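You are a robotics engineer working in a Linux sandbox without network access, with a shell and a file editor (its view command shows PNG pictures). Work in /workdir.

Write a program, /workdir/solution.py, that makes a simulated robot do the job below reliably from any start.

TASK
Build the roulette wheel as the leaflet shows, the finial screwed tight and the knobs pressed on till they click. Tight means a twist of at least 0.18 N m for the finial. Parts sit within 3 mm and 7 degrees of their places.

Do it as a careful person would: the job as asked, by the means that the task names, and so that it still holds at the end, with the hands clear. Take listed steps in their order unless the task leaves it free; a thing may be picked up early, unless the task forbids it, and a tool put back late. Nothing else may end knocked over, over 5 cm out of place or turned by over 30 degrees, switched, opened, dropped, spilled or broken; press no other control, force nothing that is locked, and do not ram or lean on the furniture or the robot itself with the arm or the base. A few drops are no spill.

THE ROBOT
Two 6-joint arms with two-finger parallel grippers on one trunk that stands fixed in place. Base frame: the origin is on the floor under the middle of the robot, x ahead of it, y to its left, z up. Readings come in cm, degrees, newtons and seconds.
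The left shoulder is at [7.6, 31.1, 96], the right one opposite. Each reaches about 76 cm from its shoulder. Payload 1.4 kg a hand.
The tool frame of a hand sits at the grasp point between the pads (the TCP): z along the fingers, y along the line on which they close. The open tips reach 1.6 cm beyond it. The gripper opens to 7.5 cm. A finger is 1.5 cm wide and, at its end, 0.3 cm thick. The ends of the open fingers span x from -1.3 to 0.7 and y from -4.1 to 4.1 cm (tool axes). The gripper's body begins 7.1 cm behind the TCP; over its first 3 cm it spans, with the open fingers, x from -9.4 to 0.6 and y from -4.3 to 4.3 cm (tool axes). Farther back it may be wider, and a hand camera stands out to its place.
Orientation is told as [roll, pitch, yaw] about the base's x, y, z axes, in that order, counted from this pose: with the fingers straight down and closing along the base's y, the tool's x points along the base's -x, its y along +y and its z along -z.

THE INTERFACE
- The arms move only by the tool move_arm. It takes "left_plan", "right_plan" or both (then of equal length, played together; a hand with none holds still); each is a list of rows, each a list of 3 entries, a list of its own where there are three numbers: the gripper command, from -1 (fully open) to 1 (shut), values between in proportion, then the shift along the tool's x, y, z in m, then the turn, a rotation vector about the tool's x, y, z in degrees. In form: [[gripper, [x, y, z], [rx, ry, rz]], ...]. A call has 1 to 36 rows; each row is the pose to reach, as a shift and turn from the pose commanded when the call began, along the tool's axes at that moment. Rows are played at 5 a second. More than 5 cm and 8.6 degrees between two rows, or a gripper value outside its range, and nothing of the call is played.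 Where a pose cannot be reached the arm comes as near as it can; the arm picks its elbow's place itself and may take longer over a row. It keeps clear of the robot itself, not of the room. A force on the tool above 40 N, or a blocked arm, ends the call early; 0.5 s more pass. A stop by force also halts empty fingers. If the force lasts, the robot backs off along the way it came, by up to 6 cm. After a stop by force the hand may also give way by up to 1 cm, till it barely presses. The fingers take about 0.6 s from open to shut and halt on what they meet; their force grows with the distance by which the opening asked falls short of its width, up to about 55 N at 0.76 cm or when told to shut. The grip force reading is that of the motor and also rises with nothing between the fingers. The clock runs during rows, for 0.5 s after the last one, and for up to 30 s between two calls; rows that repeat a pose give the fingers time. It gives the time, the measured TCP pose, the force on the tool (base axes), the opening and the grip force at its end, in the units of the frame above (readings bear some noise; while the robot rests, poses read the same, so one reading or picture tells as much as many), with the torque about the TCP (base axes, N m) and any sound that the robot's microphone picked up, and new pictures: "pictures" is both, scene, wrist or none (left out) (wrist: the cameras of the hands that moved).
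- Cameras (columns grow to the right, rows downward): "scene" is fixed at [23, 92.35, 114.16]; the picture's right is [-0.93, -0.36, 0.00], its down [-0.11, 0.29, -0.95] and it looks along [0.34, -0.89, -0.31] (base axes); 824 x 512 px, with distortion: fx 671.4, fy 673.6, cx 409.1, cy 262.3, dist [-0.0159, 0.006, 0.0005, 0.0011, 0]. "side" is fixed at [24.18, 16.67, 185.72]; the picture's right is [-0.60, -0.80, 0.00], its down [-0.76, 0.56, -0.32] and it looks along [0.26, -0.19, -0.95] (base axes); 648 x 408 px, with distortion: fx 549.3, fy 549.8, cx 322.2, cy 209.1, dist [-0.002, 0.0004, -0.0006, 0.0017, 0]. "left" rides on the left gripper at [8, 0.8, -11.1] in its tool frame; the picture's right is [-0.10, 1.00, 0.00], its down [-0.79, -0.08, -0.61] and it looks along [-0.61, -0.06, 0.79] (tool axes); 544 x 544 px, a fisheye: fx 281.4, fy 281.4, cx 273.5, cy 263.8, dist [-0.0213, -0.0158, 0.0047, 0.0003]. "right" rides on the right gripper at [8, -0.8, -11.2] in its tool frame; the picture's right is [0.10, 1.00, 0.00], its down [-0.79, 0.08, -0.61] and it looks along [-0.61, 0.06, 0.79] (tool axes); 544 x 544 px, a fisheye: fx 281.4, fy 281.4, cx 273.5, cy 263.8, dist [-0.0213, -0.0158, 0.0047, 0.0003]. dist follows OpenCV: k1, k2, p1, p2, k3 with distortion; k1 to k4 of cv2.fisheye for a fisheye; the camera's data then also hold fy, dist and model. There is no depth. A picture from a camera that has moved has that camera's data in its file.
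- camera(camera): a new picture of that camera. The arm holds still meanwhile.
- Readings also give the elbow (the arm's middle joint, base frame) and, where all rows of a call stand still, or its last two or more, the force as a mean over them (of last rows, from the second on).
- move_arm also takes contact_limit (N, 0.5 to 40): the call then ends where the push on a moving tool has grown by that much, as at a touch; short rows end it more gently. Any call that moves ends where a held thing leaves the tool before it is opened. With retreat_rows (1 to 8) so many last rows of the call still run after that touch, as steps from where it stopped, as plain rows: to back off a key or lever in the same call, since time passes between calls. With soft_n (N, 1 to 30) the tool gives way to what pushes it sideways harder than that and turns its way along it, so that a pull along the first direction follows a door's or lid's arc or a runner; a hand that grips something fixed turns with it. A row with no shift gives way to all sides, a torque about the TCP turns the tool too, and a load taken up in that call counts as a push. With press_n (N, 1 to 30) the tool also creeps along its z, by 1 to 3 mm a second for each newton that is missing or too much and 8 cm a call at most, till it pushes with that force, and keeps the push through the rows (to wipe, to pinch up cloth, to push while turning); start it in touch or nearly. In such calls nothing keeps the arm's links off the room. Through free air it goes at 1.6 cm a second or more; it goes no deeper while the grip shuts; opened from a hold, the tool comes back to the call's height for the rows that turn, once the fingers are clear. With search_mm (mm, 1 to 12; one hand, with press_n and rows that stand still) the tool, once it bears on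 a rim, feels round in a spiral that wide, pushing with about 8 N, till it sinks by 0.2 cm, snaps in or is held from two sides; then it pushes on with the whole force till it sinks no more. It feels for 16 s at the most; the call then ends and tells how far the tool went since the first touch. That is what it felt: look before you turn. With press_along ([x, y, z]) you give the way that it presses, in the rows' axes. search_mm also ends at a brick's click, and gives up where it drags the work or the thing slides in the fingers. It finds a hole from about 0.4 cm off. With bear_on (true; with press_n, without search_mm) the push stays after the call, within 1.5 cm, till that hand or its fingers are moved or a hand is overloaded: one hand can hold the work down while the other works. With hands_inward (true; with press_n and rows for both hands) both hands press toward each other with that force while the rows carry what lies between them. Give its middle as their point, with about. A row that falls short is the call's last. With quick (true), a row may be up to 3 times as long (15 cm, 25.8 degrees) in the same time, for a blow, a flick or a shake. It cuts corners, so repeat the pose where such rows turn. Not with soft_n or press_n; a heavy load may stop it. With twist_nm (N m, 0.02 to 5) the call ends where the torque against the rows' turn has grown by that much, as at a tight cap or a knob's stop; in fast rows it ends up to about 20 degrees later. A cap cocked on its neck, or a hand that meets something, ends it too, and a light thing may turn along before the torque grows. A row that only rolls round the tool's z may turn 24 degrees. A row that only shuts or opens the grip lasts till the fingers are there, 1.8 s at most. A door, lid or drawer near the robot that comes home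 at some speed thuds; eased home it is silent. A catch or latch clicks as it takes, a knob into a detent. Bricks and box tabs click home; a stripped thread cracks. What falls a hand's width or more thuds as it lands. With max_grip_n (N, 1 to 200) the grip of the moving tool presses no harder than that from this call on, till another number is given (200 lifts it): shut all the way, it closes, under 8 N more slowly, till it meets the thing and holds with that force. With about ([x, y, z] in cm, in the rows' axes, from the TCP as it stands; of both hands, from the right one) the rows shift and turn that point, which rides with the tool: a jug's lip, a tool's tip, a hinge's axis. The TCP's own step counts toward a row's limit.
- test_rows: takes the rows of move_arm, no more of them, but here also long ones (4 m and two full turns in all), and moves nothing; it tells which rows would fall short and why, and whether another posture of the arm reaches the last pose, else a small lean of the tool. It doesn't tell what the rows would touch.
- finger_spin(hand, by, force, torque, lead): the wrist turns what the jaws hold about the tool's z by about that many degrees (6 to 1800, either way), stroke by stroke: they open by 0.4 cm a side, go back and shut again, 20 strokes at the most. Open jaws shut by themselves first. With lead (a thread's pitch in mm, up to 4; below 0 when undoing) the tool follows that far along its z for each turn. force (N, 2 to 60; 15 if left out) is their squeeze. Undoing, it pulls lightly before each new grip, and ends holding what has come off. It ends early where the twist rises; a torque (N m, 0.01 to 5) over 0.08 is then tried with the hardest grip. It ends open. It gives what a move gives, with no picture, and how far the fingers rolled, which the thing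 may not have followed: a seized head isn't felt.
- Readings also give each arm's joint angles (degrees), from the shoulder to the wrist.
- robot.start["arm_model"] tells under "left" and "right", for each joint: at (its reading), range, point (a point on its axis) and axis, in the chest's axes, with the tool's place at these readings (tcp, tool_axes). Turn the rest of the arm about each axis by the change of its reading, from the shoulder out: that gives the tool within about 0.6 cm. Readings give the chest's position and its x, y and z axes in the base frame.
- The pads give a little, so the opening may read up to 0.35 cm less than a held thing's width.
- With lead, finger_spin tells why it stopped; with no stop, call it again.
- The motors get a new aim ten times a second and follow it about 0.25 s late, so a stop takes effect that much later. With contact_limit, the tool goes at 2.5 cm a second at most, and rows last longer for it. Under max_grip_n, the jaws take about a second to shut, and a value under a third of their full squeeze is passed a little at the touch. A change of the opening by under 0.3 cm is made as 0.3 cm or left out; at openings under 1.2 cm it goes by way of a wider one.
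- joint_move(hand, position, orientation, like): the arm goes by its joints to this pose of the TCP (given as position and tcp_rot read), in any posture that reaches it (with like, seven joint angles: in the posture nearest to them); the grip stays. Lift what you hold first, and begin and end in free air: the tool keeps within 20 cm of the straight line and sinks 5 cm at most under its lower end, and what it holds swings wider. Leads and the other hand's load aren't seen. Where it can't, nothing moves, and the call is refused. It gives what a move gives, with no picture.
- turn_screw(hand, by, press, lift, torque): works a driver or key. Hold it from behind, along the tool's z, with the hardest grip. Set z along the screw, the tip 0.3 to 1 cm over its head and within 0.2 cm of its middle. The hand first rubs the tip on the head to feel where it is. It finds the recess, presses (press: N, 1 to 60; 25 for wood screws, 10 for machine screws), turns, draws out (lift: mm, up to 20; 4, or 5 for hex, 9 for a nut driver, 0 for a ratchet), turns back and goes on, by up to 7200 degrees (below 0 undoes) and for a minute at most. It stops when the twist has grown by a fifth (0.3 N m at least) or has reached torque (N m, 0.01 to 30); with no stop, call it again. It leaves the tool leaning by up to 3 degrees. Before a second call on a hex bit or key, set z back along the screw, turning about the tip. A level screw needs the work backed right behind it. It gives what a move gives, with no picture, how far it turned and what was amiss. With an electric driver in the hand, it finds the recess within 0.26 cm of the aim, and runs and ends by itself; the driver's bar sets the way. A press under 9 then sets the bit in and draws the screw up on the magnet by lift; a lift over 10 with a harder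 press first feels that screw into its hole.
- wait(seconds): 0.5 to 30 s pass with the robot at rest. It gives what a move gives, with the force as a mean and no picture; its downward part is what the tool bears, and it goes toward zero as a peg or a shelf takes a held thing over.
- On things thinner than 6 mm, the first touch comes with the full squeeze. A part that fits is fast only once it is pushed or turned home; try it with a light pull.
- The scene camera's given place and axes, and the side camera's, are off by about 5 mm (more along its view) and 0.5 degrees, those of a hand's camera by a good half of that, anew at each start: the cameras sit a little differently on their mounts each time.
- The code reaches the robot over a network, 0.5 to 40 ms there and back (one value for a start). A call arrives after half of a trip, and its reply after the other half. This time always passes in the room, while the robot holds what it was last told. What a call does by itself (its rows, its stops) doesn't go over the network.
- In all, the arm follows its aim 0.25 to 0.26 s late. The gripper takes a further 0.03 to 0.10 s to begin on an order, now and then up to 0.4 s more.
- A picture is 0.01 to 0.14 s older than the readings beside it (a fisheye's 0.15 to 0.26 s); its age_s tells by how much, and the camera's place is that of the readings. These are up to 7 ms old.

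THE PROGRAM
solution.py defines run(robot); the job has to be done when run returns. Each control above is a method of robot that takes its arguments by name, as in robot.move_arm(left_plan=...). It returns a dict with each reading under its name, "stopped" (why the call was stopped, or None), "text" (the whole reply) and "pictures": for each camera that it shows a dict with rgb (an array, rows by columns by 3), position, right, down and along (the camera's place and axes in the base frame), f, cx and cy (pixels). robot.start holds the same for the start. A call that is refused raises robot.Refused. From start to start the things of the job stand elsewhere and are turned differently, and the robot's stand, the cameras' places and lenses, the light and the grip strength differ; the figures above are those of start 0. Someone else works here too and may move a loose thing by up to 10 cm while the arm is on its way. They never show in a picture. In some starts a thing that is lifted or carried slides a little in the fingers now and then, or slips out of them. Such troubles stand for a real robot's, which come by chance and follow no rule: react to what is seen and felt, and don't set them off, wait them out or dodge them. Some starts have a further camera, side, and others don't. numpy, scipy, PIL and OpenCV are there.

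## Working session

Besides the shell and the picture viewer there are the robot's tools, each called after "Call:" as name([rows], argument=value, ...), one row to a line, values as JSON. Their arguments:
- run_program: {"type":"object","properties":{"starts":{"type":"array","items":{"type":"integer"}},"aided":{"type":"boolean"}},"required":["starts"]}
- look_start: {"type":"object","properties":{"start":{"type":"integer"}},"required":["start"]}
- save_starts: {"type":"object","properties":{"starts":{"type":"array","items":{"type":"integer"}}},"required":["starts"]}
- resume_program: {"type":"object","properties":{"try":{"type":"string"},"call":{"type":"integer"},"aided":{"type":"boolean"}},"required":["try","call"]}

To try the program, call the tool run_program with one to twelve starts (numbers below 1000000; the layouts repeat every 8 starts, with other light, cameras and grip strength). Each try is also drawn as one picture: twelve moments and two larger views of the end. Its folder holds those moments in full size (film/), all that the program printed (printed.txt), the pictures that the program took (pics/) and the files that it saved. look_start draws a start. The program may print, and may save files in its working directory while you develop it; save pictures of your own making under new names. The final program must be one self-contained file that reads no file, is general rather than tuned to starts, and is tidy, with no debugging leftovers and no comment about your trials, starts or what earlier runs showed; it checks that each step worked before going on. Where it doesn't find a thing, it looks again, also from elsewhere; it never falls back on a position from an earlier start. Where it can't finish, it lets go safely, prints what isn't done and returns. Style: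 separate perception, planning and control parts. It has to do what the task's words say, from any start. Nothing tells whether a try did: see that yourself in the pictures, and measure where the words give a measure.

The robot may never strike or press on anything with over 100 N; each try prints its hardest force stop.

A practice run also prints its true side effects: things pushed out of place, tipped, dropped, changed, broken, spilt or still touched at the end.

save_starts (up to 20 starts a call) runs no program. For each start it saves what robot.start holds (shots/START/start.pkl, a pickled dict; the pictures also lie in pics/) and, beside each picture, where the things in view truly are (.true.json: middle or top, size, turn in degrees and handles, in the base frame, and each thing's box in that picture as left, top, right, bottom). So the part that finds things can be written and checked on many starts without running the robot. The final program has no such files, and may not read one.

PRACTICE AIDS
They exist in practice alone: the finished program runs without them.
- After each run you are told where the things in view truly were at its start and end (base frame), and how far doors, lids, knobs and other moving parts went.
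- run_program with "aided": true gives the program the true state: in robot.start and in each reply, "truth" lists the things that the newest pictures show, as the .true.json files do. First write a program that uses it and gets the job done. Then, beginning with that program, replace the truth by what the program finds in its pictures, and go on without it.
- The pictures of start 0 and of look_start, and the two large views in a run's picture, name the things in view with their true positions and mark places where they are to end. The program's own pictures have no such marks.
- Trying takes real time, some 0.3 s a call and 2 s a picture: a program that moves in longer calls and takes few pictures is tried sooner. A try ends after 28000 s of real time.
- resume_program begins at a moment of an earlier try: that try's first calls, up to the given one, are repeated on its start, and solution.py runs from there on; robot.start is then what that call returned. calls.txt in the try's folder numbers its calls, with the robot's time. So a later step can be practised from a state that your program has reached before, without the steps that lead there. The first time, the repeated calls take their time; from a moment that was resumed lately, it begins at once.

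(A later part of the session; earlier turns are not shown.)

```bash
cd /workdir; cat src/37_table.py src/39_world.py
```

```text
# ---- what lies on the table ----------------------------------------------------------

def cloth_round(views, bowl):
    """The table top, as it looks round the bowl."""
    ring = carry(bowl, np.vstack([ring_edge(radius, 0, 1)[:, :3] for radius in (17, 19, 21)]))
    hues = np.vstack([sample(view.hues(), view.project(ring)[None])[0][view.shows(ring, [(BOWL, bowl, 1.0)]), :2]
                      for view in views])
    some = hues[::1 + len(hues) // 600]
    near = np.linalg.norm(hues[:, None] - some, axis=2) < 0.08
    return Cloth(hues[near[:, near.sum(axis=0).argmax()]].mean(axis=0), bowl[2, 3])


def silhouette(view, shape, pose):
    """The mask of a shape in a view, and the pixel of the mask's corner."""
    lumps = [view.project(carry(pose, lump)) for lump in shape.lumps]
    corner = np.floor(np.min([lump.min(axis=0) for lump in lumps], axis=0)).astype(int)
    size = np.ceil(np.max([lump.max(axis=0) for lump in lumps], axis=0)).astype(int) - corner + 1

    def hull(pixels):
        points = cv2.convexHull(np.round((pixels - corner + 0.25) * 32).astype(np.int32))
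        return cv2.fillConvexPoly(np.zeros(size[::-1] * 2, np.uint8), points, 1, shift=4)

    mask = np.max([hull(lump) for lump in lumps], axis=0)
    if shape.bore:
        mask -= np.min([mask] + [hull(view.project(carry(pose, end))) for end in shape.bore], axis=0)
    return cv2.resize(mask.astype(np.float32), size, interpolation=cv2.INTER_AREA), corner


def covers(view, shapes, point, table, blockers):
    """Lays the silhouettes of upright shapes, with some play, on what should be bare table and is not.

    Gives for each the area in cm2 that this explains, less the table it would hide, and its share of the silhouette.
    """
    scale = view.focal[0] / length(view.eye - point)
    reach, half = round(0.8 * scale), round(6 * scale)
    origin = np.round(view.project(point)).astype(int) - half
    pixels = origin + np.dstack(np.meshgrid(*[np.arange(2 * half + 1)] * 2))
    ground = view.on_level(pixels[::2, ::2], table.height)
    plain = table.carries(ground, 0.7)
    plain[plain] = view.shows(ground[plain], blockers)
    plain = np.kron(plain, np.ones((2, 2), np.float32))[:-1, :-1]
    layers = plain * (2 * sample(view.oddness, pixels, cv2.INTER_NEAREST) - 1), plain
    found = []
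    for shape in shapes:
        mask, corner = silhouette(view, shape, upright(point))
        size = np.add(mask.shape[::-1], 2 * reach)
        gains, areas = (cv2.matchTemplate(cv2.getRectSubPix(layer, size, corner - origin - reach + (size - 1) / 2),
                                          mask, cv2.TM_CCORR) for layer in layers)
        found.append((gains.max() / scale ** 2, gains.max() / max(areas.flat[gains.argmax()], 0.6 * mask.sum())))
    return found


class TableMap:
    """The table from above, as most views agree on it."""

    PACE, CORNER, SIZE = 0.25, np.array([14.0, -84.0]), (304, 672)

    def __init__(self, views, height, wheel):
        self.height = height
        self.points = self.place(np.dstack(np.meshgrid(*map(np.arange, self.SIZE))))
        total, odd = sum(self._votes(view, as_blockers(wheel, 0.5)) for view in views)
        self.seen = total > 0
        self.odd = np.where(self.seen, np.clip(3 * odd / (total + 1e-12) - 1.3, 0, 1), 0.5)
        self.bare = self.odd < 0.4
        wide = cv2.morphologyEx(self.bare.astype(np.uint8), cv2.MORPH_OPEN, disc(2.5 / self.PACE))
        bowl = self.under(BOWL, wheel[0].pose, 2)
        _, labels = cv2.connectedComponents(cv2.medianBlur((self.bare | bowl).astype(np.uint8), 3))
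        wide[labels != labels[bowl].max()] = 0
        if wide.sum() * self.PACE ** 2 < 300:
            raise Trouble("the table is nowhere to be seen")
        top = cv2.fillConvexPoly(np.zeros_like(wide), cv2.convexHull(cv2.findNonZero(wide)), 1)
        self.top, self.inland = top > 0, cv2.distanceTransform(top, cv2.DIST_L2, 3) * self.PACE

    def place(self, cells):
        level = self.CORNER + self.PACE * np.asarray(cells)
        return np.concatenate([level, np.full_like(level[..., :1], self.height)], axis=-1)

    def _votes(self, view, blockers):
        """How much a view counts for each cell, the more the steeper it looks, and how much of that says not bare."""
        points = self.points + 0.5 * UP
        coarse = points[2::4, 2::4]
        far = np.linalg.norm(coarse - view.eye, axis=2)
        seen = far < 68
        seen[seen] = view.shows(coarse[seen], blockers)
        weights = cv2.resize(seen * ((view.eye[2] - self.height) / far) ** 4, self.SIZE, interpolation=cv2.INTER_NEAREST)
        return np.array([weights, weights * sample(view.oddness, view.project(points), cv2.INTER_LINEAR)])

    def under(self, shape, pose, margin):
        """The cells below a shape."""
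        mask = np.zeros(self.SIZE[::-1], np.uint8)
        for lump in shape.lumps:
            cells = (carry(pose, lump)[:, :2] - self.CORNER) / self.PACE
            cv2.fillConvexPoly(mask, cv2.convexHull(np.round(cells).astype(np.int32)), 1)
        return cv2.dilate(mask, disc(margin / self.PACE)) > 0

    def best_fit(self, shape, yaws, taken):
        """Where the footprint of a large shape fits best; gives the pose and how well, up to 1."""
        signs = np.where(taken, 0, 2 * self.odd - 1).astype(np.float32)
        middle, half = self.points[100, 100], round((shape.extent + 3) / self.PACE)
        best = (None, -np.inf)
        for yaw in yaws:
            inner, edge, outer = (self.under(shape, upright(middle, yaw), margin)[100 - half:101 + half, 100 - half:101 + half]
                                  for margin in (0, 0.5, 1.75))
            kernel = inner / inner.sum() - (outer & ~edge) / (outer & ~edge).sum()
            fit = np.where(self.top, cv2.filter2D(signs, -1, kernel.astype(np.float32)) / 2, -1)
            at = np.unravel_index(fit.argmax(), fit.shape)
            if fit[at] > best[1]:
                best = (upright(self.points[at], yaw), float(fit[at]))
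        return best

    def spots(self, taken):
        """The middles of small patches that have bare table round them, the most marked first."""
        known = self.seen & ~taken
        marked = cv2.GaussianBlur(np.where(known, self.odd, 0).astype(np.float32), (0, 0), 0.6 / self.PACE)
        ring = disc(3.5 / self.PACE) - np.pad(disc(2.5 / self.PACE), round(1 / self.PACE))
        bare, total = (cv2.filter2D(cells.astype(np.float32), -1, ring) for cells in (known & self.bare, known))
        peaks = (marked >= cv2.dilate(marked, disc(1.3 / self.PACE))) & (marked > 0.3) & (bare > 0.55 * total + 10)
        peaks &= (cv2.dilate(self.top.astype(np.uint8), disc(1 / self.PACE)) > 0) & (self.points[..., 0] > 15.4)
        return self.points[peaks][np.argsort(-marked[peaks])]

    def screens(self, taken, centre):
        """Large things other than the parts, such as the leaflet, as tall shapes that lean away from a centre."""
        odd = cv2.morphologyEx((self.top & ~self.bare & ~taken).astype(np.uint8), cv2.MORPH_OPEN, disc(3 / self.PACE))
        count, labels = cv2.connectedComponents(odd)
        found = []
        for label in range(1, count):
            if (self.seen & (labels == label)).sum() * self.PACE ** 2 > 40:
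                foot = self.place(cv2.convexHull(cv2.findNonZero((labels == label).astype(np.uint8)))[:, 0])
                middle = foot.mean(axis=0)
                lean = 7 * direction(heading(middle - centre)) + 26 * UP
                found.append(Thing(Kind("screen", Shape([Convex(np.vstack([foot, foot + lean]) - middle)])), frame(middle)))
        return found

    def carries(self, points, margin=0.0):
        """Which points lie over the table top, and some way from its edge."""
        cells = np.round((points[..., :2] - self.CORNER) / self.PACE).astype(int)
        inside = np.clip(cells, 0, np.subtract(self.SIZE, 1))
        return (self.inland[inside[..., 1], inside[..., 0]] > margin) & (cells == inside).all(axis=-1)


def disc(radius):
    return cv2.getStructuringElement(cv2.MORPH_ELLIPSE, (2 * round(radius) + 1,) * 2)


def as_blockers(things, margin=0.2):
    return [(thing.kind.shape, thing.pose, margin) for thing in things]


def best_views(views, point, blockers, count):
    """The nearest views that show all round a point."""
    round_about = point + np.array([[1.5, 0, 0], [-1.5, 0, 0], [0, 1.5, 0], [0, -1.5, 0], [0, 0, 3]])
    clear = [view for view in views if view.shows(round_about, blockers).sum() >= 4]
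    return sorted(clear, key=lambda view: length(view.eye - point))[:count]


def placed(kind, pose, views, blockers):
    """A thing near an upright pose, placed as the views that show it best agree."""
    doubt = spread(0.5, 0.15, 0.3 * DEG, 3 * DEG)
    matches = [locate(view, kind.shape, pose, doubt, blockers) for view in best_views(views, pose[:3, 3], blockers, 4)]
    steps = [step_between(pose, match.pose) for match in matches if match.score > 0.7]
    step = np.median(steps, axis=0) if steps else np.zeros(6)
    return Thing(kind, upright(pose[:3, 3] + step[:3] * (1, 1, 0), yaw_of(pose) + step[5]))


def find_things(table, views, wheel, wanted):
    """What stands on the mapped table besides the wheel: the tray, the wanted kinds of parts, and screens."""
    found = []

    def taken():
        return np.any([table.under(thing.kind.shape, thing.pose, 0.8) for thing in wheel[:1] + found], axis=0)

    for kind, yaws in ((A_ROTOR, [0]), (A_TRAY, range(0, 180, 6)), (A_CROSS, range(0, 90, 6))):
        if kind in wanted or kind is A_TRAY:
            pose, fit = table.best_fit(kind.shape, np.multiply(yaws, DEG), taken())
            note("large", kind.name, fit, pose[:2, 3])
            if fit > 0.62:
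                found.append(placed(kind, pose, views, as_blockers(wheel + found)))
    found += table.screens(taken(), wheel[0].point)
    blockers, small = as_blockers(wheel + found), [kind for kind in wanted if kind in SMALL_KINDS]
    shapes, spots, fits, sure = [kind.shape for kind in SMALL_KINDS] + [OVERSIZE], [], [], []
    for spot in table.spots(taken()):
        best = best_views(views, spot, blockers, 4)
        if best and all(length(spot - other) > 2.2 for other in spots):
            gains, shares = np.mean([covers(view, shapes, spot, table, blockers) for view in best], axis=0).T
            note("spot", spot[:2], len(best), gains, shares)
            if shares[gains.argmax()] > 0.35 and shares[-1] < 0.45:
                spots.append(spot)
                sure.append(len(best) > 1)
                fits.append([max(gains[k], 0) / gains.max() + 0.5 * shares[k] + 0.25 * min(len(best), 3)
                             for k in map(SMALL_KINDS.index, small)])
    named = dict(zip(*linear_sum_assignment(np.reshape(fits, (len(spots), len(small))), maximize=True)))
    return found + [placed(small[named[k]], upright(spot), views, blockers) if k in named
                    else Thing(A_STRANGER, upright(spot)) for k, spot in enumerate(spots) if k in named or sure[k]]
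# ---- what is known, and keeping track of it ------------------------------------------

class Missing(Trouble):
    """A thing is not where it was believed to be."""

    def __init__(self, thing, how="is not where it was"):
        super().__init__(f"the {thing.kind.name} {how}")
        self.thing = thing


class World:
    """The table and the things on it. The wheel is the bowl with all that has been fitted to it."""

    def __init__(self):
        self.height, self.table = -np.inf, None
        self.bowl, self.things = None, []
        self.finial_tight = False
        self.failed_poses = []

    @property
    def wheel(self):
        return [thing for thing in self.things if thing.root is self.bowl]

    def fitted(self, kind):
        return [thing for thing in self.wheel if thing.kind is kind]

    def loose(self, kind):
        return [thing for thing in self.things if thing.kind is kind and thing.root is not self.bowl]

    def still_to_fit(self):
        return [kind for kind in LEAFLET_ORDER for _ in range(len(kind.seats) - len(self.fitted(kind)))]

    def is_filled(self, kind, seat):
        return any(apart(seat, thing.place) < 1 for thing in self.fitted(kind))

    def open_seats(self, kind):
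        return [Thing(kind, seat, base) for base in self.fitted(kind.base)
                for seat in kind.seats if not self.is_filled(kind, seat)]

    def empty_holes(self):
        """The holes of the tray that have no deflector."""
        return [Thing(A_DEFLECTOR, hole, tray) for tray in self.loose(A_TRAY) for hole in TRAY_HOLES
                if all(part.on is not tray or apart(part.place, hole) > 1 for part in self.loose(A_DEFLECTOR))]

    def homes(self, kind):
        return self.open_seats(kind) + (self.empty_holes() if kind is A_DEFLECTOR else [])

    def filled(self, kind):
        """The numbers of the seats that have got a part of a kind."""
        return tuple(k for k, seat in enumerate(kind.seats) if self.is_filled(kind, seat))

    def blockers(self, thing):
        """The shapes that may hide a thing."""
        near = [other for other in self.things if other is not thing and other.kind is not A_STRANGER
                and length(other.point - thing.point) < other.kind.shape.extent + thing.kind.shape.extent + 8]
        if thing is self.bowl:
            near = [other for other in near if other.kind is not A_DEFLECTOR]
        return [(other.kind.shape, other.pose, -0.05 if other is thing.on else 0.03) for other in near]

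    def take_stock(self, shots):
        """Maps the table anew and lists what stands on it beside the wheel."""
        if len(shots) < 3:
            raise Trouble("the table cannot be looked over")
        wheel, wanted, views = self.wheel, self.still_to_fit(), [shot.view() for shot in shots]
        self.table = TableMap(views, self.height, wheel)
        found = find_things(self.table, views, wheel, wanted)
        trays = [thing for thing in found if thing.kind is A_TRAY]
        holes = [part.place for part in self.loose(A_DEFLECTOR) if part.on] if self.loose(A_TRAY) else TRAY_HOLES
        for old, new in zip(self.loose(A_TRAY), trays):
            new.place = upright(new.point, yaw_of(old.pose) + wrapped(yaw_of(new.pose) - yaw_of(old.pose), math.pi))
        self.things = wheel + found + [Thing(A_DEFLECTOR, hole, tray) for tray in trays for hole in holes
                                       if A_DEFLECTOR in wanted]
        note("stock", [(thing.kind.name[:3], *thing.point[:2].round(1).tolist()) for thing in found])


class Tracker:
    """The pose of a thing, made surer by every view in which it is found."""

    DRIFT = spread(0.03, 0.03, 0.1 * DEG, 0.1 * DEG)

    def __init__(self, world, thing, doubt, pose=None):
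        self.world, self.thing, self.doubt = world, thing, doubt
        self.pose = thing.pose if pose is None else pose
        self.sightings = 0

    def match(self, view, blockers, yaws):
        if self.thing is self.world.bowl:
            return fit_bowl(view, self.world.filled(A_DEFLECTOR), self.pose, self.doubt, blockers)
        return locate(view, self.thing.looks, self.pose, self.doubt, blockers, yaws)

    def update(self, view, yaws=(0.0,), quiet=False):
        """Gives False if the thing should show in the view and does not; a faint match only bears out earlier ones."""
        blockers, self.doubt = self.world.blockers(self.thing), self.doubt + self.DRIFT
        if Outline(view, self.thing.looks, self.pose, blockers).share < 0.15:
            note("hidden", self.thing.kind.name, quiet=quiet)
            return True
        match = self.match(view, blockers, yaws)
        note("see", self.thing.kind.name, match.score, match.share, step_between(self.pose, match.pose) / np.repeat([1, DEG], 3), quiet=quiet)
        if match.score < 0.7:
            faint = match.score > 0.52 or match.share < 0.3 or behind_plate(view.eye, self.pose[:3, 3])
            return faint and self.sightings > 0
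        self.pose, self.doubt = match.pose, np.linalg.inv(np.linalg.inv(self.doubt) + match.information)
        self.sightings += 1
        return True


@dataclass
class Grip:
    """A part in a hand, gripped across some width. taken is its place in the hand at first, pose as last seen."""
    kind: Kind
    width: float
    taken: np.ndarray
    pose: np.ndarray
    home: Thing
    setbacks: int = 0

    def update(self, view):
        """Looks for the part between the fingers, where it may have slid; gives False if it is not to be seen there."""
        expected, axes, shape = view.hand @ self.taken, view.hand[:3, :3], self.home.looks
        if Outline(view, shape, expected).share < 0.15:
            return True
        firm = locate(view, shape, expected, spread_in(axes, [0.1, 0.1, 0.1, 1 * DEG, 2 * DEG, 1 * DEG]))
        note("held", firm.score, firm.share, step_between(self.taken, inverse(view.hand) @ firm.pose) / np.repeat([1, DEG], 3))
        doubt = spread_in(axes, [0.25, 0.05, 0.25, 1 * DEG, 5 * DEG, 1 * DEG]) + spread(0, 0.3, 0, 0)
        starts = [nudged(expected, np.r_[0, 0, 0, turn * DEG * axes[:, 1]]) for turn in (0, -10, 10)]
        slid = [locate(view, shape, start, doubt) for start in starts if firm.score < 0.8]
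        match = max([firm] + [match for match, odds in zip(slid, (0.12, 0.16, 0.16)) if match.score > firm.score + odds],
                    key=lambda match: match.score)
        if match.score < 0.6:
            return False
        self.pose = inverse(view.hand) @ match.pose
        if match is not firm or length(match.pose[:3, 3] - expected[:3, 3]) > 0.2:
            note("SLID", match.score, match.share, step_between(self.taken, self.pose) / np.repeat([1, DEG], 3))
            self.taken = self.pose
        return True
```

```bash
cd /workdir; cat src/40_strays.py src/50_space.py
```

```text
# ---- parts that have gone astray -------------------------------------------------------

class Ground:
    """The surfaces round a point on which a part may have come to lie: table, bowl, rotor and tray."""

    PACE, REACH = 0.25, 17.0

    def __init__(self, world, centre):
        self.world, steps = world, np.arange(-self.REACH, self.REACH, self.PACE)
        self.points = np.dstack([*np.meshgrid(centre[0] + steps, centre[1] + steps),
                                 np.full((len(steps),) * 2, world.height)])
        self.supports = [thing for thing in world.things if thing.kind in (A_BOWL, A_ROTOR, A_TRAY)]
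        self.owners = np.full(self.points.shape[:2], -1)
        for (number, thing), level in itertools.product(enumerate(self.supports), np.arange(0.05, 6, 0.1)):
            inside = thing.kind.shape.distance(localise(thing.pose, self.points) * (1, 1, 0) + level * UP) <= 0
            inside &= thing.point[2] + level > self.points[..., 2]
            self.points[inside, 2], self.owners[inside] = thing.point[2] + level + 0.05, number
        self.smooth = ~np.any([self._pattern(thing) for thing in self.supports], axis=0)

    def _pattern(self, thing):
        """The cells at which a surface has sharp corners of its own: slots, holes, pockets and the like."""
        local = localise(thing.pose, self.points)
        radii = np.hypot(local[..., 0], local[..., 1])
        if thing.kind is A_ROTOR:
            return (radii < 2.2) | (np.abs(radii - 7.4) < 2.3)
        places, reach = (SLOTS, (1.3, 0.95)) if thing.kind is A_BOWL else (TRAY_HOLES, (0.95, 0.65))
        marks = [(np.abs(localise(place, local)[..., :2]) < reach).all(axis=2) for place in places]
        return np.any(marks, axis=0) | (radii < 1.1) & (thing.kind is A_BOWL)

    def _layers(self, view):
        """For each cell: how much a view counts, how unlike its surface the hue is, and how sharp the corners are."""
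        known = [thing for thing in self.world.things if thing.kind is not A_STRANGER]
        blockers = [(thing.kind.shape, thing.pose, 0.2 if thing in self.supports else 0.4) for thing in known]
        seen = view.shows(self.points.reshape(-1, 3) + 0.35 * UP, blockers).reshape(self.owners.shape)
        seen &= (self.owners >= 0) | self.world.table.carries(self.points, 0.7)
        pixels = view.project(self.points + 0.35 * UP)
        odd, hues, slopes = (sample(image, pixels, cv2.INTER_LINEAR)
                             for image in (view.oddness, view.hues(), view.structure(1.5)))
        for number, thing in enumerate(self.supports):
            own = seen & (self.owners == number)
            radii = np.linalg.norm((self.points[own] - thing.point)[:, :2], axis=1) * (thing.kind is not A_TRAY)
            odd[own] = unlike_the_rest(hues[own], self.points[own], radii)
        total, uneven, skew = cv2.split(self.blurred(slopes * (seen & self.smooth)[..., None], 0.4))
        steepness = unit(view.eye - self.points)[..., 2] ** 4
        return seen * steepness * np.array([np.ones_like(odd), odd, np.sqrt(np.abs(total - np.hypot(uneven, skew)))])

    def blurred(self, cells, width):
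        return cv2.GaussianBlur(cells, (0, 0), width / self.PACE)

    def spots(self, views, size):
        """The points at which the views agree that something unknown of some size lies, the most marked first."""
        weight, odd, corners = sum(map(self._layers, views)) + np.zeros((3, *self.owners.shape))
        odd, corners = odd / (weight + 0.15), corners / (weight + 0.15)
        odd, corners = (np.maximum(self.blurred(cue, 0.45) - self.blurred(cue, 2.5), 0) for cue in (odd, corners))
        marked = self.blurred(np.where(self.smooth, np.sqrt(20 * corners * (odd + 0.1)), 0.5 * odd), size / 5)
        peaks = (marked >= cv2.dilate(marked, disc(2 / self.PACE))) & (marked > 0.12)
        note("marks", np.c_[self.points[peaks], marked[peaks]][np.argsort(-marked[peaks])][:5].round(2).tolist())
        return self.points[peaks][np.argsort(-marked[peaks])]


def unlike_the_rest(hues, points, radii):
    """From 0 to 1, how rare the hue of each point of a round surface is elsewhere at about its radius."""
    far, rings = np.zeros(len(hues)), np.round(radii * 2) / 2
    for ring in np.unique(rings):
        own, pool = rings == ring, np.flatnonzero(np.abs(radii - ring) < 0.6)
        pool = pool[::1 + len(pool) // 300]
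        misfits = np.square((hues[own, None] - hues[pool]) / (0.1, 0.1, 0.35)).sum(axis=2)
        misfits[np.linalg.norm(points[own, None] - points[pool], axis=2) < 2.5] = np.inf
        far[own] = np.nan_to_num(np.sort(misfits, axis=1)[:, len(pool) // 30], posinf=0)
    return far ** 2 / (1 + far ** 2)


def looks_down_on(world, view, spot):
    """Whether a view shows, from steeply above, what may lie at a spot."""
    above = spot[None] + 1.2 * UP
    blockers = [(shape, pose, margin) for shape, pose, margin in world.blockers(Thing(A_STRANGER, frame(spot)))
                if shape.distance(localise(pose, above))[0] > 0.2]
    return unit(view.eye - spot)[2] > 0.6 and view.shows(above, blockers)[0]


def views_down_on(world, views, spot):
    return sorted((view for view in views if looks_down_on(world, view, spot)),
                  key=lambda view: length(view.eye - spot))[:4]


def fit_in_views(world, views, thing, doubt):
    """Fits a thing to several views at once; gives its pose and how well the views bear that out."""
    tracker = Tracker(world, thing, doubt)
    for view in views * 2:
        tracker.update(view, quiet=True)
    matches = [locate(view, thing.looks, tracker.pose, spread(0.15, 0.1, DEG, DEG), world.blockers(thing))
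               for view in views]
    shares = [match.share + 1e-6 for match in matches]
    return tracker.pose, np.average([match.score for match in matches], weights=shares) * min(1, 2.5 * max(shares))


def is_at_home(world, views, home):
    """Whether some views show a part sitting in a seat or in a hole of the tray."""
    if not views:
        return False
    pose, score = fit_in_views(world, views, home, spread(0.3, 0.2, 3 * DEG, 3 * DEG))
    step = step_between(home.pose, pose)
    note("home", home.kind.name, score, step / np.repeat([1, DEG], 3))
    play = 1.8 if home.kind is A_FINIAL else 1.0
    return score > 0.72 and length(step[:2]) < 0.6 and abs(step[2]) < 0.4 * play and tilt_of(pose) < 7 * DEG * play


def is_plausible(world, part):
    """Whether a part rests on something, and is neither sunk in that nor in another part."""
    points = carry(part.pose, np.vstack([part.kind.waist * UP, part.kind.shape.corners]))
    gaps = np.min([points[:, 2] - world.height] + [shape.distance(localise(pose, points))
                                                   for shape, pose, _ in world.blockers(part)], axis=0)
    return gaps[0] > 0.1 and gaps.min() < 0.7


def fit_stray(world, views, kind, spot):
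    """A part of a kind, standing or lying near a spot as best explains some views, and how well it does."""
    doubt, fits, guess = spread(0.6, 0.4, 6 * DEG, 8 * DEG), [], Thing(kind, frame(spot))
    blockers = world.blockers(guess)
    for axes in (np.eye(3), *kind.falls) if views else ():
        poses = [kind.resting(spot, rot_z(yaw * DEG) @ axes) for yaw in range(0, 360, 15)]
        poses.sort(key=lambda pose: -sum(search(view, guess.looks, pose, doubt, blockers).score for view in views))
        fits += [fit_in_views(world, views, Thing(kind, pose), doubt) for pose in poses[:4]]
    pose, score = max((fit for fit in fits if is_plausible(world, Thing(kind, fit[0]))),
                      key=lambda fit: fit[1], default=(guess.pose, 0.0))
    note("stray", kind.name, spot, len(views), score, pose[:3, 3], tilt_of(pose) / DEG, np.array([fit[1] for fit in fits]))
    part = Thing(kind, pose if tilt_of(pose) > 10 * DEG else upright(pose[:3, 3], yaw_of(pose)))
    return part, score * (1 if len(views) > 1 else 0.9)


def likely_spots(world, views, kind, centre):
    """Where, round a point, some views suggest that a part of a kind is: in one of its homes, or astray."""
    for home in world.homes(kind):
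        if apart(home.pose, frame(centre)) < Ground.REACH and is_at_home(world, views_down_on(world, views, home.point), home):
            yield home.point
    barely_seen = []
    for spot in Ground(world, centre).spots(views, kind.width)[:10]:
        near = views_down_on(world, views, spot)
        if len(near) < 2:
            barely_seen.append(spot)
            continue
        part, score = fit_stray(world, near, kind, spot)
        if score > 0.68:
            yield np.r_[carry(part.pose, kind.waist * UP)[:2], spot[2]]
    yield from barely_seen
# ======================================================================================
# Planning
# ======================================================================================

def arc_between(model, start, end):
    """Poses from start to end round an arm's base; a load that is upright at both ends stays so."""
    base = model.base

    def polar(pose):
        out = pose[:3, 3] - base
        swing = heading(out - pose[:3, :3] @ HAND_OFFSET)
        yaw = swing + wrapped(hand_yaw(pose) - swing)
        return np.array([heading(out), length(out[:2]), out[2], yaw]), rot_z(-yaw) @ pose[:3, :3]

    (first, first_axes), (last, last_axes) = polar(start), polar(end)
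    tipping, change = rotation_vector(last_axes @ first_axes.T), last - first
    travel = length([change[0] * max(first[1], last[1]), change[1], change[2]])
    count = 1 + int(max(travel / 1.5, math.hypot(change[3], length(tipping)) / (6 * DEG)))
    poses = []
    for part in np.arange(1, count + 1) / count:
        swing, out, up, yaw = first + part * change
        poses.append(frame(base + out * direction(swing) + up * UP, rot_z(yaw) @ rotation(part * tipping) @ first_axes))
    return poses


def sweep_between(model, start, end):
    """Poses from start to end with all joints turning evenly."""
    first, last = model.joints(start), model.joints(end)
    if first is None or last is None:
        return line_between(start, end)
    count = 1 + int(np.abs((last - first) / (2, 2, 2, 3, 3, 6)).max() / DEG)
    return [model.hand(joints) for joints in np.linspace(first, last, count + 1)[1:-1]] + [end]


def line_between(start, end, pace=1.0, turn=5 * DEG):
    step = step_between(start, end)
    count = 1 + int(max(length(step[:3]) / pace, length(step[3:]) / turn))
    return [nudged(start, step * k / count) for k in range(1, count)] + [end]


def spiral(centre, first, last):
    """Level poses that go twice round a centre, from one radius to another, and come back to it."""
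    radii = np.r_[first / 2, np.linspace(first, last, 26), last / 2, 0, 0]
    return [shifted(centre, radius * direction(k * 28 * DEG)) for k, radius in enumerate(radii)]


def placed_balls(pose, gap):
    balls = hand_balls(round(gap, 1))
    return np.c_[carry(pose, balls[:, :3]), balls[:, 3]]


def body_balls(model, joints, gap):
    """The hand and the forearm where they truly are."""
    return np.vstack([placed_balls(model.hand(joints), gap), arm_balls(model.base, joints)])


def reckoned_balls(model, joints):
    """The hand and the forearm where the robot, in keeping clear of itself, takes them to be."""
    return np.vstack([placed_balls(tool_pose(model.base, joints), OPEN), arm_balls(model.base, joints)])


def reckoned_room(model, joints):
    """How much nearer to its plate and its shoulder the robot would let a hand be aimed."""
    reading = tool_pose(model.base, joints)
    return min(plate_gap(reading) - 1, ball_gap(placed_balls(reading, OPEN), upper_arm_balls(model.base, joints)))


def ball_gap(first, second):
    return (np.linalg.norm(first[:, None, :3] - second[:, :3], axis=2) - first[:, 3:] - second[:, 3]).min()


class Space:
    """What one arm has to keep clear of: the table, the things, the robot and, on a route, the other arm.

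    It may come close to the things that go with the one that it works on, and touch those in without.
    """

    def __init__(self, world, arm, working_on=None, without=(), floor=0.0, margin=0.5):
        self.arm, self.model = arm, arm.model
        self.table = min(world.height, working_on.root.underside) if working_on else world.height
        self.floor = self.table + floor
        self.obstacles = [(thing.kind.shape, thing.pose, -0.08 if working_on and thing.root is working_on.root else margin)
                          for thing in world.things if thing not in without]
        self.other_arm, self.other_shoulder = None, upper_arm_balls(arm.other.model.base, np.zeros(6))

    def joints(self, pose, reserve=0.0):
        """The joint angles for a pose, if they keep a reserve from their limits."""
        joints = self.model.joints(pose)
        if joints is None or (joints < JOINT_LOW + reserve * np.array([1, 1, 3, 1, 1, 1])).any():
            return None
        return joints if (joints <= JOINT_HIGH - reserve).all() else None

    def rooms(self, pose, gap, grip=None, reserve=0.0):
        """The clearances, with the hand at a pose, from things, from the robot and from the floor that it keeps to."""
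        joints = self.joints(pose, reserve)
        if joints is None:
            return np.full(3, -np.inf)
        balls = body_balls(self.model, joints, gap)
        load = carry(pose @ grip.pose, grip.kind.shape.corners) if grip else np.zeros((0, 3))
        centres, radii = np.vstack([balls[:, :3], load]), np.r_[balls[:, 3], np.zeros(len(load))]
        lowest = (centres[:, 2] - radii).min()
        least = min(3.0, lowest - self.table)
        for shape, place, margin in self.obstacles:
            if length(place[:3, 3] - pose[:3, 3]) < shape.extent + 22:
                local = localise(place, centres)
                near = np.linalg.norm(local, axis=1) - radii < shape.extent + least + margin
                if near.any():
                    least = min(least, (shape.distance(local[near]) - radii[near]).min() - margin)
        if self.other_arm is not None:
            least = min(least, ball_gap(balls[balls[:, 3] > 0.3], self.other_arm) - 1)
        robot = min((PLATE.distance(centres) - radii).min(), plate_gap(tool_pose(self.model.base, joints)) - 0.5)
        if pose[0, 3] < 36:
            shoulders = np.vstack([upper_arm_balls(self.model.base, joints), self.other_shoulder])
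            robot = min(robot, ball_gap(balls[:len(hand_balls(OPEN))], shoulders))
        return np.array([least, robot, lowest - self.floor])

    def room(self, pose, gap, grip=None, reserve=0.0):
        return self.rooms(pose, gap, grip, reserve).min()

    def highest(self, pose, rise):
        """A pose raised by as much of a rise as the joints allow, kept off the plate and within the arm's stretch."""
        inward = direction(heading(self.model.base - pose[:3, 3]))
        for height in np.arange(rise, 0.5, -0.25):
            for shift in [*np.outer(np.arange(0, 1.2 * height, 0.2), AHEAD), 0.3 * height * inward]:
                moved = shifted(pose, height * UP + shift)
                joints = self.joints(moved, 1.5 * DEG)
                if joints is not None and plate_gap(tool_pose(self.model.base, joints)) > 0.5 + 0.1 * height:
                    return moved
        return raised(pose, min(rise, 0.5))

    def roomiest(self, pose, gap, grip):
        """The pose, one short step from a given one, that has the most room and play in the joints."""
        steps = itertools.product((-2.5, 0, 2.5), (-2.5, 0, 2.5), (0, 2), *[(-5 * DEG, 0, 5 * DEG)] * 2, [0])
        return max((nudged(pose, np.array(step)) for step in steps),
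                   key=lambda near: sum(np.clip(self.room(near, gap, grip, play * DEG), -9, 3) for play in (0, 3, 6)))

    def route(self, start, end, gap, grip=None):
        """A way that rises, swings over and comes down, high enough to pass over small things."""
        other = self.arm.other
        self.other_arm = body_balls(other.model, other.joints, other.gap)
        reserve = 0.0 if self.joints(start) is not None else -3 * DEG
        ends = [(start, np.nan_to_num(self.rooms(start, gap, grip, reserve), neginf=0)), (end, self.rooms(end, gap, grip))]
        if (ends[1][1] < (-0.6, -0.2, -np.inf)).any():
            raise Trouble("a place cannot be got at")

        def free(path, wanted):
            """Near an end that is itself tight, a way may be about as tight."""
            return all((self.rooms(pose, gap, grip, reserve) >= np.min(
                [[wanted] * 3] + [rooms - 0.25 + 0.25 * apart(pose, tight) for tight, rooms in ends], axis=0)).all()
                for pose in path[::-1])

        def high(pose):
            return (pose @ grip.pose)[2, 3] > self.floor + 4.4 if grip else pose[2, 3] > self.floor + 8.5

        for wanted, any_height in ((1.5, apart(start, end) < 4), (1.5, True), (0.8, True), (0.3, True)):
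            ups, downs = ([next((path for path in self.climbs(pose, rise)
                                 if (any_height or high(path[-1])) and free(path[1:], wanted)), None)
                           for rise in (0, 2, 4, 7, 11, 16)] for pose in (start, end))
            pairs = [(up, down) for up in ups for down in downs if up and down]
            pairs.sort(key=lambda pair: pair[0][-1][2, 3] + pair[1][-1][2, 3])
            for between, (up, down) in itertools.product((arc_between, sweep_between), pairs):
                over = between(self.model, up[-1], down[-1])
                if free(over[::5], wanted) and free(over, wanted):
                    return up[1:] + over + down[-2::-1]
        raise Trouble("there is no free way for the arm")

    def climbs(self, pose, rise):
        """Ways up from a pose: straight, or drawing in or leaning out where the wrist has no more play."""
        if not rise:
            yield [pose]
            return
        out, first = direction(heading(pose[:3, 3] - self.model.base)), self.highest(pose, min(rise, 2))
        for shift, lean in ((0 * out, 0), (-3 * out, 0), (3 * out, 0), (3 * AHEAD, 0), (0 * out, 10), (-6 * out, 10), (0 * out, 22)):
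            top = nudged(pose, np.r_[rise * UP + shift, lean * DEG * np.cross(out, UP)])
            yield [pose] + line_between(pose, first) + line_between(first, top)
```

```bash
cd /workdir; cat src/53_wheel.py src/55_views.py src/75_seeker.py
```

```text
# ---- moving the bowl -------------------------------------------------------------------

RIM_OPENING, WORKING_REACH, HELPING_REACH, CLEAR_OF_PLATE = 4.5, 52.5, 69.0, 25.5


def rim_pose(bowl, bearing, way):
    """The hand astride the bowl's rim at a bearing, facing one way or the other along it."""
    axes = rotation(19 * DEG * np.cross(UP, direction(bearing))) @ hand_axes(bearing + way * 90 * DEG)
    return frame(bowl[:3, 3] + 14.1 * direction(bearing) + 4.4 * UP - axes @ (0, 0, FINGER_TIP), axes)


@dataclass
class Shift:
    """An arm takes the rim at a bearing and brings the bowl to a goal."""
    arm: "Arm"
    bearing: float
    way: int
    goal: np.ndarray


def slots_awkwardness(arm, seats):
    """For a pose of the bowl: how many of some slots would be too far or too near for an arm, and by how much."""
    def awkwardness(bowl):
        total = 0.0
        for seat in seats:
            pose = bowl @ seat.place
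            out = min(length((pose[:3, 3] - hand_axes(yaw_of(pose) + turn, 22 * DEG) @ HAND_OFFSET - arm.model.base)[:2])
                      for turn in (0, math.pi))
            excess = max(0, out - 47, CLEAR_OF_PLATE - pose[0, 3])
            total += min(excess, 1) + 0.1 * excess
        return total
    return awkwardness


def middle_awkwardness(worker):
    """For a pose of the bowl: how much too far its middle would be for a working arm and for its helper."""
    def awkwardness(bowl):
        near, far = (length((bowl[:3, 3] - arm.model.base)[:2]) for arm in (worker, worker.other))
        return max(0, near - WORKING_REACH + 3) + 0.7 * max(0, far - HELPING_REACH + 6)
    return awkwardness


def crowding(part, worker):
    """For a pose of the bowl: how much too near it would be to a part, or too far for the arms."""
    return lambda bowl: max(0, 25 - apart(part.pose, bowl)) + 0.5 * middle_awkwardness(worker)(bowl)


def middle_is_handy(world, arms):
    near, far = sorted(length((world.bowl.point - arm.model.base)[:2]) for arm in arms)
    return near < WORKING_REACH and far < HELPING_REACH


def bowl_places(world):
    """Where the bowl can be slid to in a straight line, staying on the table and clear of all else."""
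    steps = np.array([(x, y, 0) for x in np.arange(-12, 12.1, 1) for y in np.arange(-12, 12.1, 1) if x * x + y * y < 150])
    ways = world.bowl.point + steps[:, None] * np.array([0, 0.35, 0.7, 1])[:, None]
    others = [thing for thing in world.things if thing.root is not world.bowl]
    rooms = [thing.kind.shape.distance(localise(thing.pose, ways + 0.5 * UP)) - 15.2 - (3 if thing.kind.width else 2)
             for thing in others] + [ways[..., 0] - 32.5]
    clear = np.all([room >= np.minimum(0, room[:, :1] - 0.1) for room in rooms], axis=(0, 2))
    ring = ring_edge(14.0, 0, 4)[:, :3]
    return ways[clear & (world.table.carries(ways[:, -1:] + ring).all(axis=1) | ~steps.any(axis=1)), -1]


def plan_shift(world, arms, awkwardness, turns):
    """One stroke on the rim that makes the bowl's pose as little awkward as can be; None if none helps."""
    start = world.bowl.pose
    goals = [(awkwardness(goal) + 0.08 * apart(goal, start) + 0.1 * abs(turn), goal)
             for place in bowl_places(world) for turn in turns for goal in [upright(place, yaw_of(start) + turn)]
             if turn or apart(goal, start) > 1.9]
    goals = sorted((item for item in goals if item[0] < awkwardness(start) - 0.3), key=lambda item: item[0])
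    holds = []
    for arm in arms:
        before, during = (Space(world, arm, world.bowl, without) for without in ([world.bowl], world.wheel))
        for bearing, way in itertools.product(np.arange(0, 360, 7.5) * DEG, (-1, 1)):
            pose = rim_pose(start, bearing, way)
            if min(before.room(raised(pose, rise), RIM_OPENING, reserve=4 * DEG) for rise in (0, 3)) > 0.15:
                holds.append((during, bearing, way, inverse(start) @ pose))
    for _, goal in goals[:600]:
        found = []
        for space, bearing, way, hold in holds:
            if joints_for(space.model.base, goal @ hold) is not None:
                path = [pose @ hold for pose in line_between(start, goal, 4, 20 * DEG)][::-1] + [raised(goal @ hold, 3)]
                if all(space.room(pose, RIM_OPENING, reserve=4 * DEG) > 0.8 for pose in path):
                    joints = np.array([space.joints(pose) for pose in (path[0], start @ hold)])
                    found.append((np.minimum(joints - JOINT_LOW, JOINT_HIGH - joints).min(), Shift(space.arm, bearing, way, goal)))
        if found:
            return max(found, key=lambda item: item[0])[1]
    return None


# ---- turning the finial ----------------------------------------------------------------

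BRAKE_RADIUS = 7.3


@dataclass
class Stroke:
    """A clockwise turn of a hand round the finial, from the yaw first down to last."""
    arm: "Arm"
    lean: float
    first: float
    last: float

    @property
    def span(self):
        return self.first - self.last


def free_yaws(world, arm, finial, lean):
    """The longest run of yaws, from high to low, at which an arm can hold the finial."""
    space, runs = Space(world, arm, finial, without=[finial]), [[]]
    for yaw in heading(finial.point - arm.model.base) + np.arange(100, -101, -10) * DEG:
        pose = grasp_pose(A_FINIAL, finial.pose, yaw, lean)
        if space.room(pose, A_FINIAL.opening, reserve=4 * DEG) > 0.1 and space.joints(raised(pose, 2.5), 2 * DEG) is not None:
            runs[-1].append(yaw)
        else:
            runs.append([])
    return max(runs, key=len)


def plan_stroke(world, arms, finial, wanted):
    """The stroke that comes nearest to a wanted span, with the hand as upright as may be."""
    found = []
    for arm, lean in itertools.product(arms, LEANS[:8]):
        yaws = free_yaws(world, arm, finial, lean)
        if len(yaws) > 2:
            span, middle = min(wanted, yaws[0] - yaws[-1]), (yaws[0] + yaws[-1]) / 2
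            far = length((finial.point - arm.model.base)[:2])
            found.append((span / wanted - 0.25 * lean_cost(lean) - 0.01 * far,
                          Stroke(arm, lean, middle + span / 2, middle - span / 2)))
    if not found:
        raise Trouble("no arm can turn the finial")
    return max(found, key=lambda item: item[0])[1]


def plan_spin(world, arms):
    """How far to spin the rotor clockwise so that an empty pin faces the nearer arm; 0 if there is no need."""
    arm = min(arms, key=lambda arm: length(world.bowl.point - arm.model.base))
    seats = world.open_seats(A_KNOB)
    if any(grasp.cost < 2 for seat in seats for grasp in Reach(world, arm, seat).best()):
        return 0.0
    facing = heading(arm.model.base - world.bowl.point)
    angle = min((heading(seat.point - world.bowl.point) - facing + 25 * DEG) % (2 * math.pi) for seat in seats) - 25 * DEG
    return angle if angle > 25 * DEG else 0.0


def rotor_tipped(rotor, toward, angle=ROTOR_PLAY):
    """How the rotor and all on it move when it is pressed down at a point off its middle."""
    out = direction(heading(toward - rotor.point))
    pivot = rotor.point + ROTOR_PIVOT * out
    return frame(pivot, rotation(angle * np.cross(UP, out))) @ frame(-pivot)


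@dataclass
class Brake:
    """The helper's shut finger tips on a point of the rotor's rim, and the stroke that clears them."""
    pose: np.ndarray
    point: np.ndarray
    strength: float
    stroke: Stroke


def brake_poses(world, helper, rotor, point):
    """The poses that have the helper's shut finger tips on a point of the rotor, with room to sink."""
    space, sunk = Space(world, helper, rotor), Space(world, helper, rotor, without=[rotor])
    tips = np.array([(x, y, FINGER_TIP) for x in (finger_slant(FINGER_TIP), FINGER_FRONT) for y in (-0.33, 0.33)])
    sinking = 0.6 * direction(heading(point - rotor.point)) - 0.7 * UP
    for roll, lean in itertools.product((-90, -45, 0, 45, 90), range(5, 46, 5)):
        axes = hand_axes(heading(point - helper.model.base), lean * DEG) @ rot_z(roll * DEG)
        pose = frame(point - axes @ tips[np.argsort(tips @ axes[2])[:2]].mean(axis=0), axes)
        above = min(space.room(raised(pose, rise), 0, reserve=3.5 * DEG) for rise in (0.7, 3))
        if above > 0.4 and sunk.room(shifted(pose, sinking), 0) > 0.2:
            yield pose


def gap_between_arms(worker, pose, true, reckoned):
    """How far an arm with its hand at a pose is from the other's balls, truly and as the robot reckons."""
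    joints = worker.joints(pose)
    if joints is None:
        return -np.inf
    return min(ball_gap(body_balls(worker, joints, 4.4), true), ball_gap(reckoned_balls(worker, joints), reckoned))


def plan_brakes(world, stroke, finial):
    """Ways for the other hand to hold the rotor still while the finial is tightened, the best first."""
    worker, helper, rotor, found = stroke.arm.model, stroke.arm.other.model, finial.on, []
    yaws = free_yaws(world, stroke.arm, finial, stroke.lean)
    span = min(5, len(yaws) - 1)
    for swing in np.array([0, -25, 25, -50, 50]) * DEG:
        point = rotor.point + BRAKE_RADIUS * direction(heading(helper.base - rotor.point) + swing) + 1.4 * UP
        sweep = [rotor_tipped(rotor, point) @ grasp_pose(A_FINIAL, finial.pose, yaw, stroke.lean) for yaw in yaws]
        for pose in brake_poses(world, stroke.arm.other, rotor, point):
            joints, strength = helper.joints(pose), min(helper.strength(pose, point), 14)
            aim = joints + helper.strain(joints, -strength * UP, point)
            balls = body_balls(helper, joints, 0), reckoned_balls(helper, aim)
            gaps = [gap_between_arms(worker, hand, *balls) for hand in sweep]
            gap, first = max((min(*gaps[k:k + span + 1], 4) - 0.01 * abs(2 * k + span + 1 - len(yaws)), k)
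                             for k in range(len(yaws) - span))
            cramped = max(0, 1.5 - gap) + max(0, 0.5 - reckoned_room(helper, aim))
            if gap > 0:
                turn = Stroke(stroke.arm, stroke.lean, yaws[first], yaws[first + span])
                found.append((strength + 0.5 * gap - 2 * cramped + tilt_of(pose), Brake(pose, point, strength, turn)))
    return [brake for _, brake in sorted(found, key=lambda item: -item[0])]
# ---- where to look from ----------------------------------------------------------------

def polar_pose(base, swing, reach, height, yaw=0.0, lean=0.0):
    """A hand pose by its bearing and distance from an arm's base; yaw counts from that bearing."""
    return frame(base + reach * direction(swing) + height * UP, hand_axes(swing + yaw, lean))


def parking_pose(base, lean):
    return polar_pose(base, np.sign(base[1]) * 40 * DEG, 27 + max(0, 30 * lean), 3, 0, lean)


def survey_poses(base, attempt):
    """High poses from which one hand's camera sees its half of the table; other ones at each attempt."""
    inward, aside = -np.sign(base[1]), (0, 12, -12)[attempt % 3]
    return [polar_pose(base, inward * (swing + aside) * DEG, reach, height, inward * (yaw - 2 * aside) * DEG, lean * DEG)
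            for swing, reach, height, yaw, lean in
            ((-40, 32, 2, 0, 3), (-5, 42, 4, 0, 15), (0, 25, 0, 0, 0), (38, 42, 2, -10, 12), (48, 32, 0, -45, 0))]


def calibration_poses(space, bowl, count):
    """Postures, as unlike each other as can be, from which the camera sees much of the bowl."""
    base, random = space.model.base, np.random.default_rng(0)
    ring = carry(bowl, [slot[:3, 3] for slot in SLOTS])
    far = length((bowl[:3, 3] - base)[:2])
    view, found = View(space.model.lens, None), []
    for _ in range(1500):
        pose = polar_pose(base, heading(bowl[:3, 3] - base) + random.uniform(-0.8, 0.8), random.uniform(20, min(far + 6, 60)),
                          bowl[2, 3] - base[2] + random.uniform(16, 25), random.uniform(-1.2, 1.2), random.uniform(-0.2, 0.8))
        view.pose, view.blockers = pose @ space.model.mount, [(fingers(OPEN), pose, 0), PLATE_IN_SIGHT]
        distance = length(view.eye - bowl[:3, 3])
        if distance < 46 and view.eye[2] - bowl[2, 3] > 0.55 * distance and view.shows(ring).sum() >= 6:
            if space.room(pose, OPEN, reserve=8 * DEG) > 2.5:
                found.append((distance, pose))
    found = [pose for _, pose in sorted(found, key=lambda item: item[0])[:max(20, len(found) // 2)]]
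    joints = np.array([space.model.joints(pose) for pose in found]).reshape(-1, 6) * (1, 1.5, 1.5, 1, 1.3, 0.6)
    chosen = [0] if found else []
    while 0 < len(chosen) < min(count, len(found)):
        chosen.append(np.linalg.norm(joints[:, None] - joints[chosen], axis=2).min(axis=1).argmax())
    return sorted((found[k] for k in chosen), key=hand_yaw)


def overhead_poses(space, centre):
    """Poses from which the camera looks down, as steeply as can be, on a point and on six more round it."""
    model, view, found = space.model, View(space.model.lens, None), []
    for target in [centre] + [centre + 10 * direction(k * 60 * DEG) for k in range(6)]:
        swing, far = heading(target - model.base), length((target - model.base)[:2])
        poses = [polar_pose(model.base, swing, far - short, space.table + height - model.base[2], yaw * DEG, lean * DEG)
                 for short, height, yaw, lean in itertools.product(range(-6, 25, 3), (10, 14), (0, -50, 50), (0, 15, 30))]
        for pose in sorted(poses, key=lambda pose: length((model.eye(pose) - target) * (1, 1, 0.3)) + abs(pose[0, 1])):
            view.pose, view.blockers = pose @ model.mount, [(fingers(OPEN), pose, 1.0)]
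            if view.shows(target[None])[0] and space.room(pose, OPEN, reserve=4 * DEG) > 1.5:
                found += [pose] * all(apart(pose, other) > 3 for other in found)
                break
    return found


def close_poses(space, thing, count, suits=lambda view: True):
    """Poses from which the camera gets a view that suits of a thing, from nearby and from unlike directions."""
    random, view, found = np.random.default_rng(0), View(space.model.lens, None), []
    corners = carry(thing.pose, thing.kind.shape.corners)
    for _ in range(1500):
        yaw = heading(thing.point - space.model.base) + random.uniform(-1.9, 1.9)
        place = thing.point + random.uniform((-7, -7, 3), (7, 7, 8)) + thing.kind.height * UP
        pose = frame(place, hand_axes(yaw, random.uniform(-0.4, 0.9)))
        view.pose, view.blockers = pose @ space.model.mount, [(fingers(OPEN), pose, 0.5), PLATE_IN_SIGHT]
        if len(found) < 60 and space.joints(pose, 4 * DEG) is not None and view.shows(corners).mean() > 0.95:
            if suits(view) and space.room(pose, OPEN) > 1.2 and not behind_plate(view.eye, thing.point - AHEAD):
                found.append((view.eye - thing.point, pose))
    found = sorted(found, key=lambda item: length(item[0]))[:30]
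    sights, chosen = unit(np.array([sight for sight, _ in found]).reshape(-1, 3)), [0] if found else []
    while 0 < len(chosen) < min(count, len(found)):
        chosen.append(np.linalg.norm(sights[:, None] - sights[chosen], axis=2).min(axis=1).argmax())
    return [found[k][1] for k in chosen]
class Seeker:
    """Finds a part that has fallen or been moved, however it lies, and lists it again."""

    def __init__(self, cell):
        self.cell, self.world = cell, cell.world

    def views(self, point, poses_for, floor=0.0):
        """Views from the poses that a function gives for an arm's space; the nearer arm is asked first."""
        views = []
        for arm in sorted(self.cell.arms, key=lambda arm: length(point - arm.model.base)):
            if len(views) < 2:
                poses = poses_for(Space(self.world, arm, floor=floor))
                views += [shot.view() for shot in self.cell.shots_from(arm, poses, floor, openings=[OPEN])]
        return views

    def examine(self, kind, spot, earlier):
        """Looks closely at a spot; gives the part that may be there, and how well that fits what is seen."""
        world = self.world
        homes = [home for home in world.homes(kind) if apart(home.pose, frame(spot)) < 1.5]
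        guess = homes[0] if homes else Thing(kind, frame(spot))
        close = self.views(spot, lambda space: close_poses(space, guess, 3, lambda view: looks_down_on(world, view, spot)))
        views = views_down_on(world, [*close, *earlier], spot)
        keep_dev(world, views, spot, kind)
        if homes and is_at_home(world, views, guess):
            return Thing(kind, guess.pose) if kind is A_KNOB else guess, 1.0
        return fit_stray(world, views, kind, spot)

    def found_among(self, kind, spots, earlier=()):
        """Examines spots in turn and lists the part where it fits best; gives False if it is at none of them."""
        part, score = None, 0.77
        for spot in itertools.islice(spots, 5):
            part, score = max((part, score), self.examine(kind, spot, earlier), key=lambda fit: fit[1])
            if score > 0.8:
                break
        if part:
            self.world.things = [part] + [thing for thing in self.world.things
                                          if thing.kind is not A_STRANGER or apart(thing.pose, part.pose) > 3]
        return part is not None

    def found_round(self, kind, point):
        """Looks first in a seat that is close to a point, and then from above at all that is round about."""
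        world = self.world
        if self.found_among(kind, [home.point for home in world.homes(kind) if apart(home.pose, frame(point)) < 2]):
            return True
        middle = np.r_[point[:2], world.height]
        views = self.views(point, lambda space: overhead_poses(space, middle), floor=5)
        keep_dev(world, views, point, kind)
        return self.found_among(kind, likely_spots(world, views, kind, point), views)

    def take_stock(self):
        shots = self.cell.overview()
        self.cell.find_bowl(shots)
        self.world.take_stock(shots)

    def find(self, kind, point):
        """Seeks a part round the point where it was last, and then everywhere."""
        world = self.world
        if kind in (A_ROTOR, A_CROSS) and apart(frame(point), world.bowl.pose) > 15:
            self.take_stock()
            if world.loose(kind):
                return
        if not self.found_round(kind, point):
            self.search_table(kind)

    def search_table(self, kind):
        """Seeks the parts of a kind all over the table, and then in the bowl and on the tray."""
        world = self.world
        self.take_stock()
        if len(world.loose(kind)) >= world.still_to_fit().count(kind):
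            return
        if self.found_among(kind, [stranger.point for stranger in world.loose(A_STRANGER)]):
            return
        if not any(self.found_round(kind, thing.point) for thing in [world.bowl] + world.loose(A_TRAY)):
            raise Trouble(f"the {kind.name} is nowhere to be seen")
```

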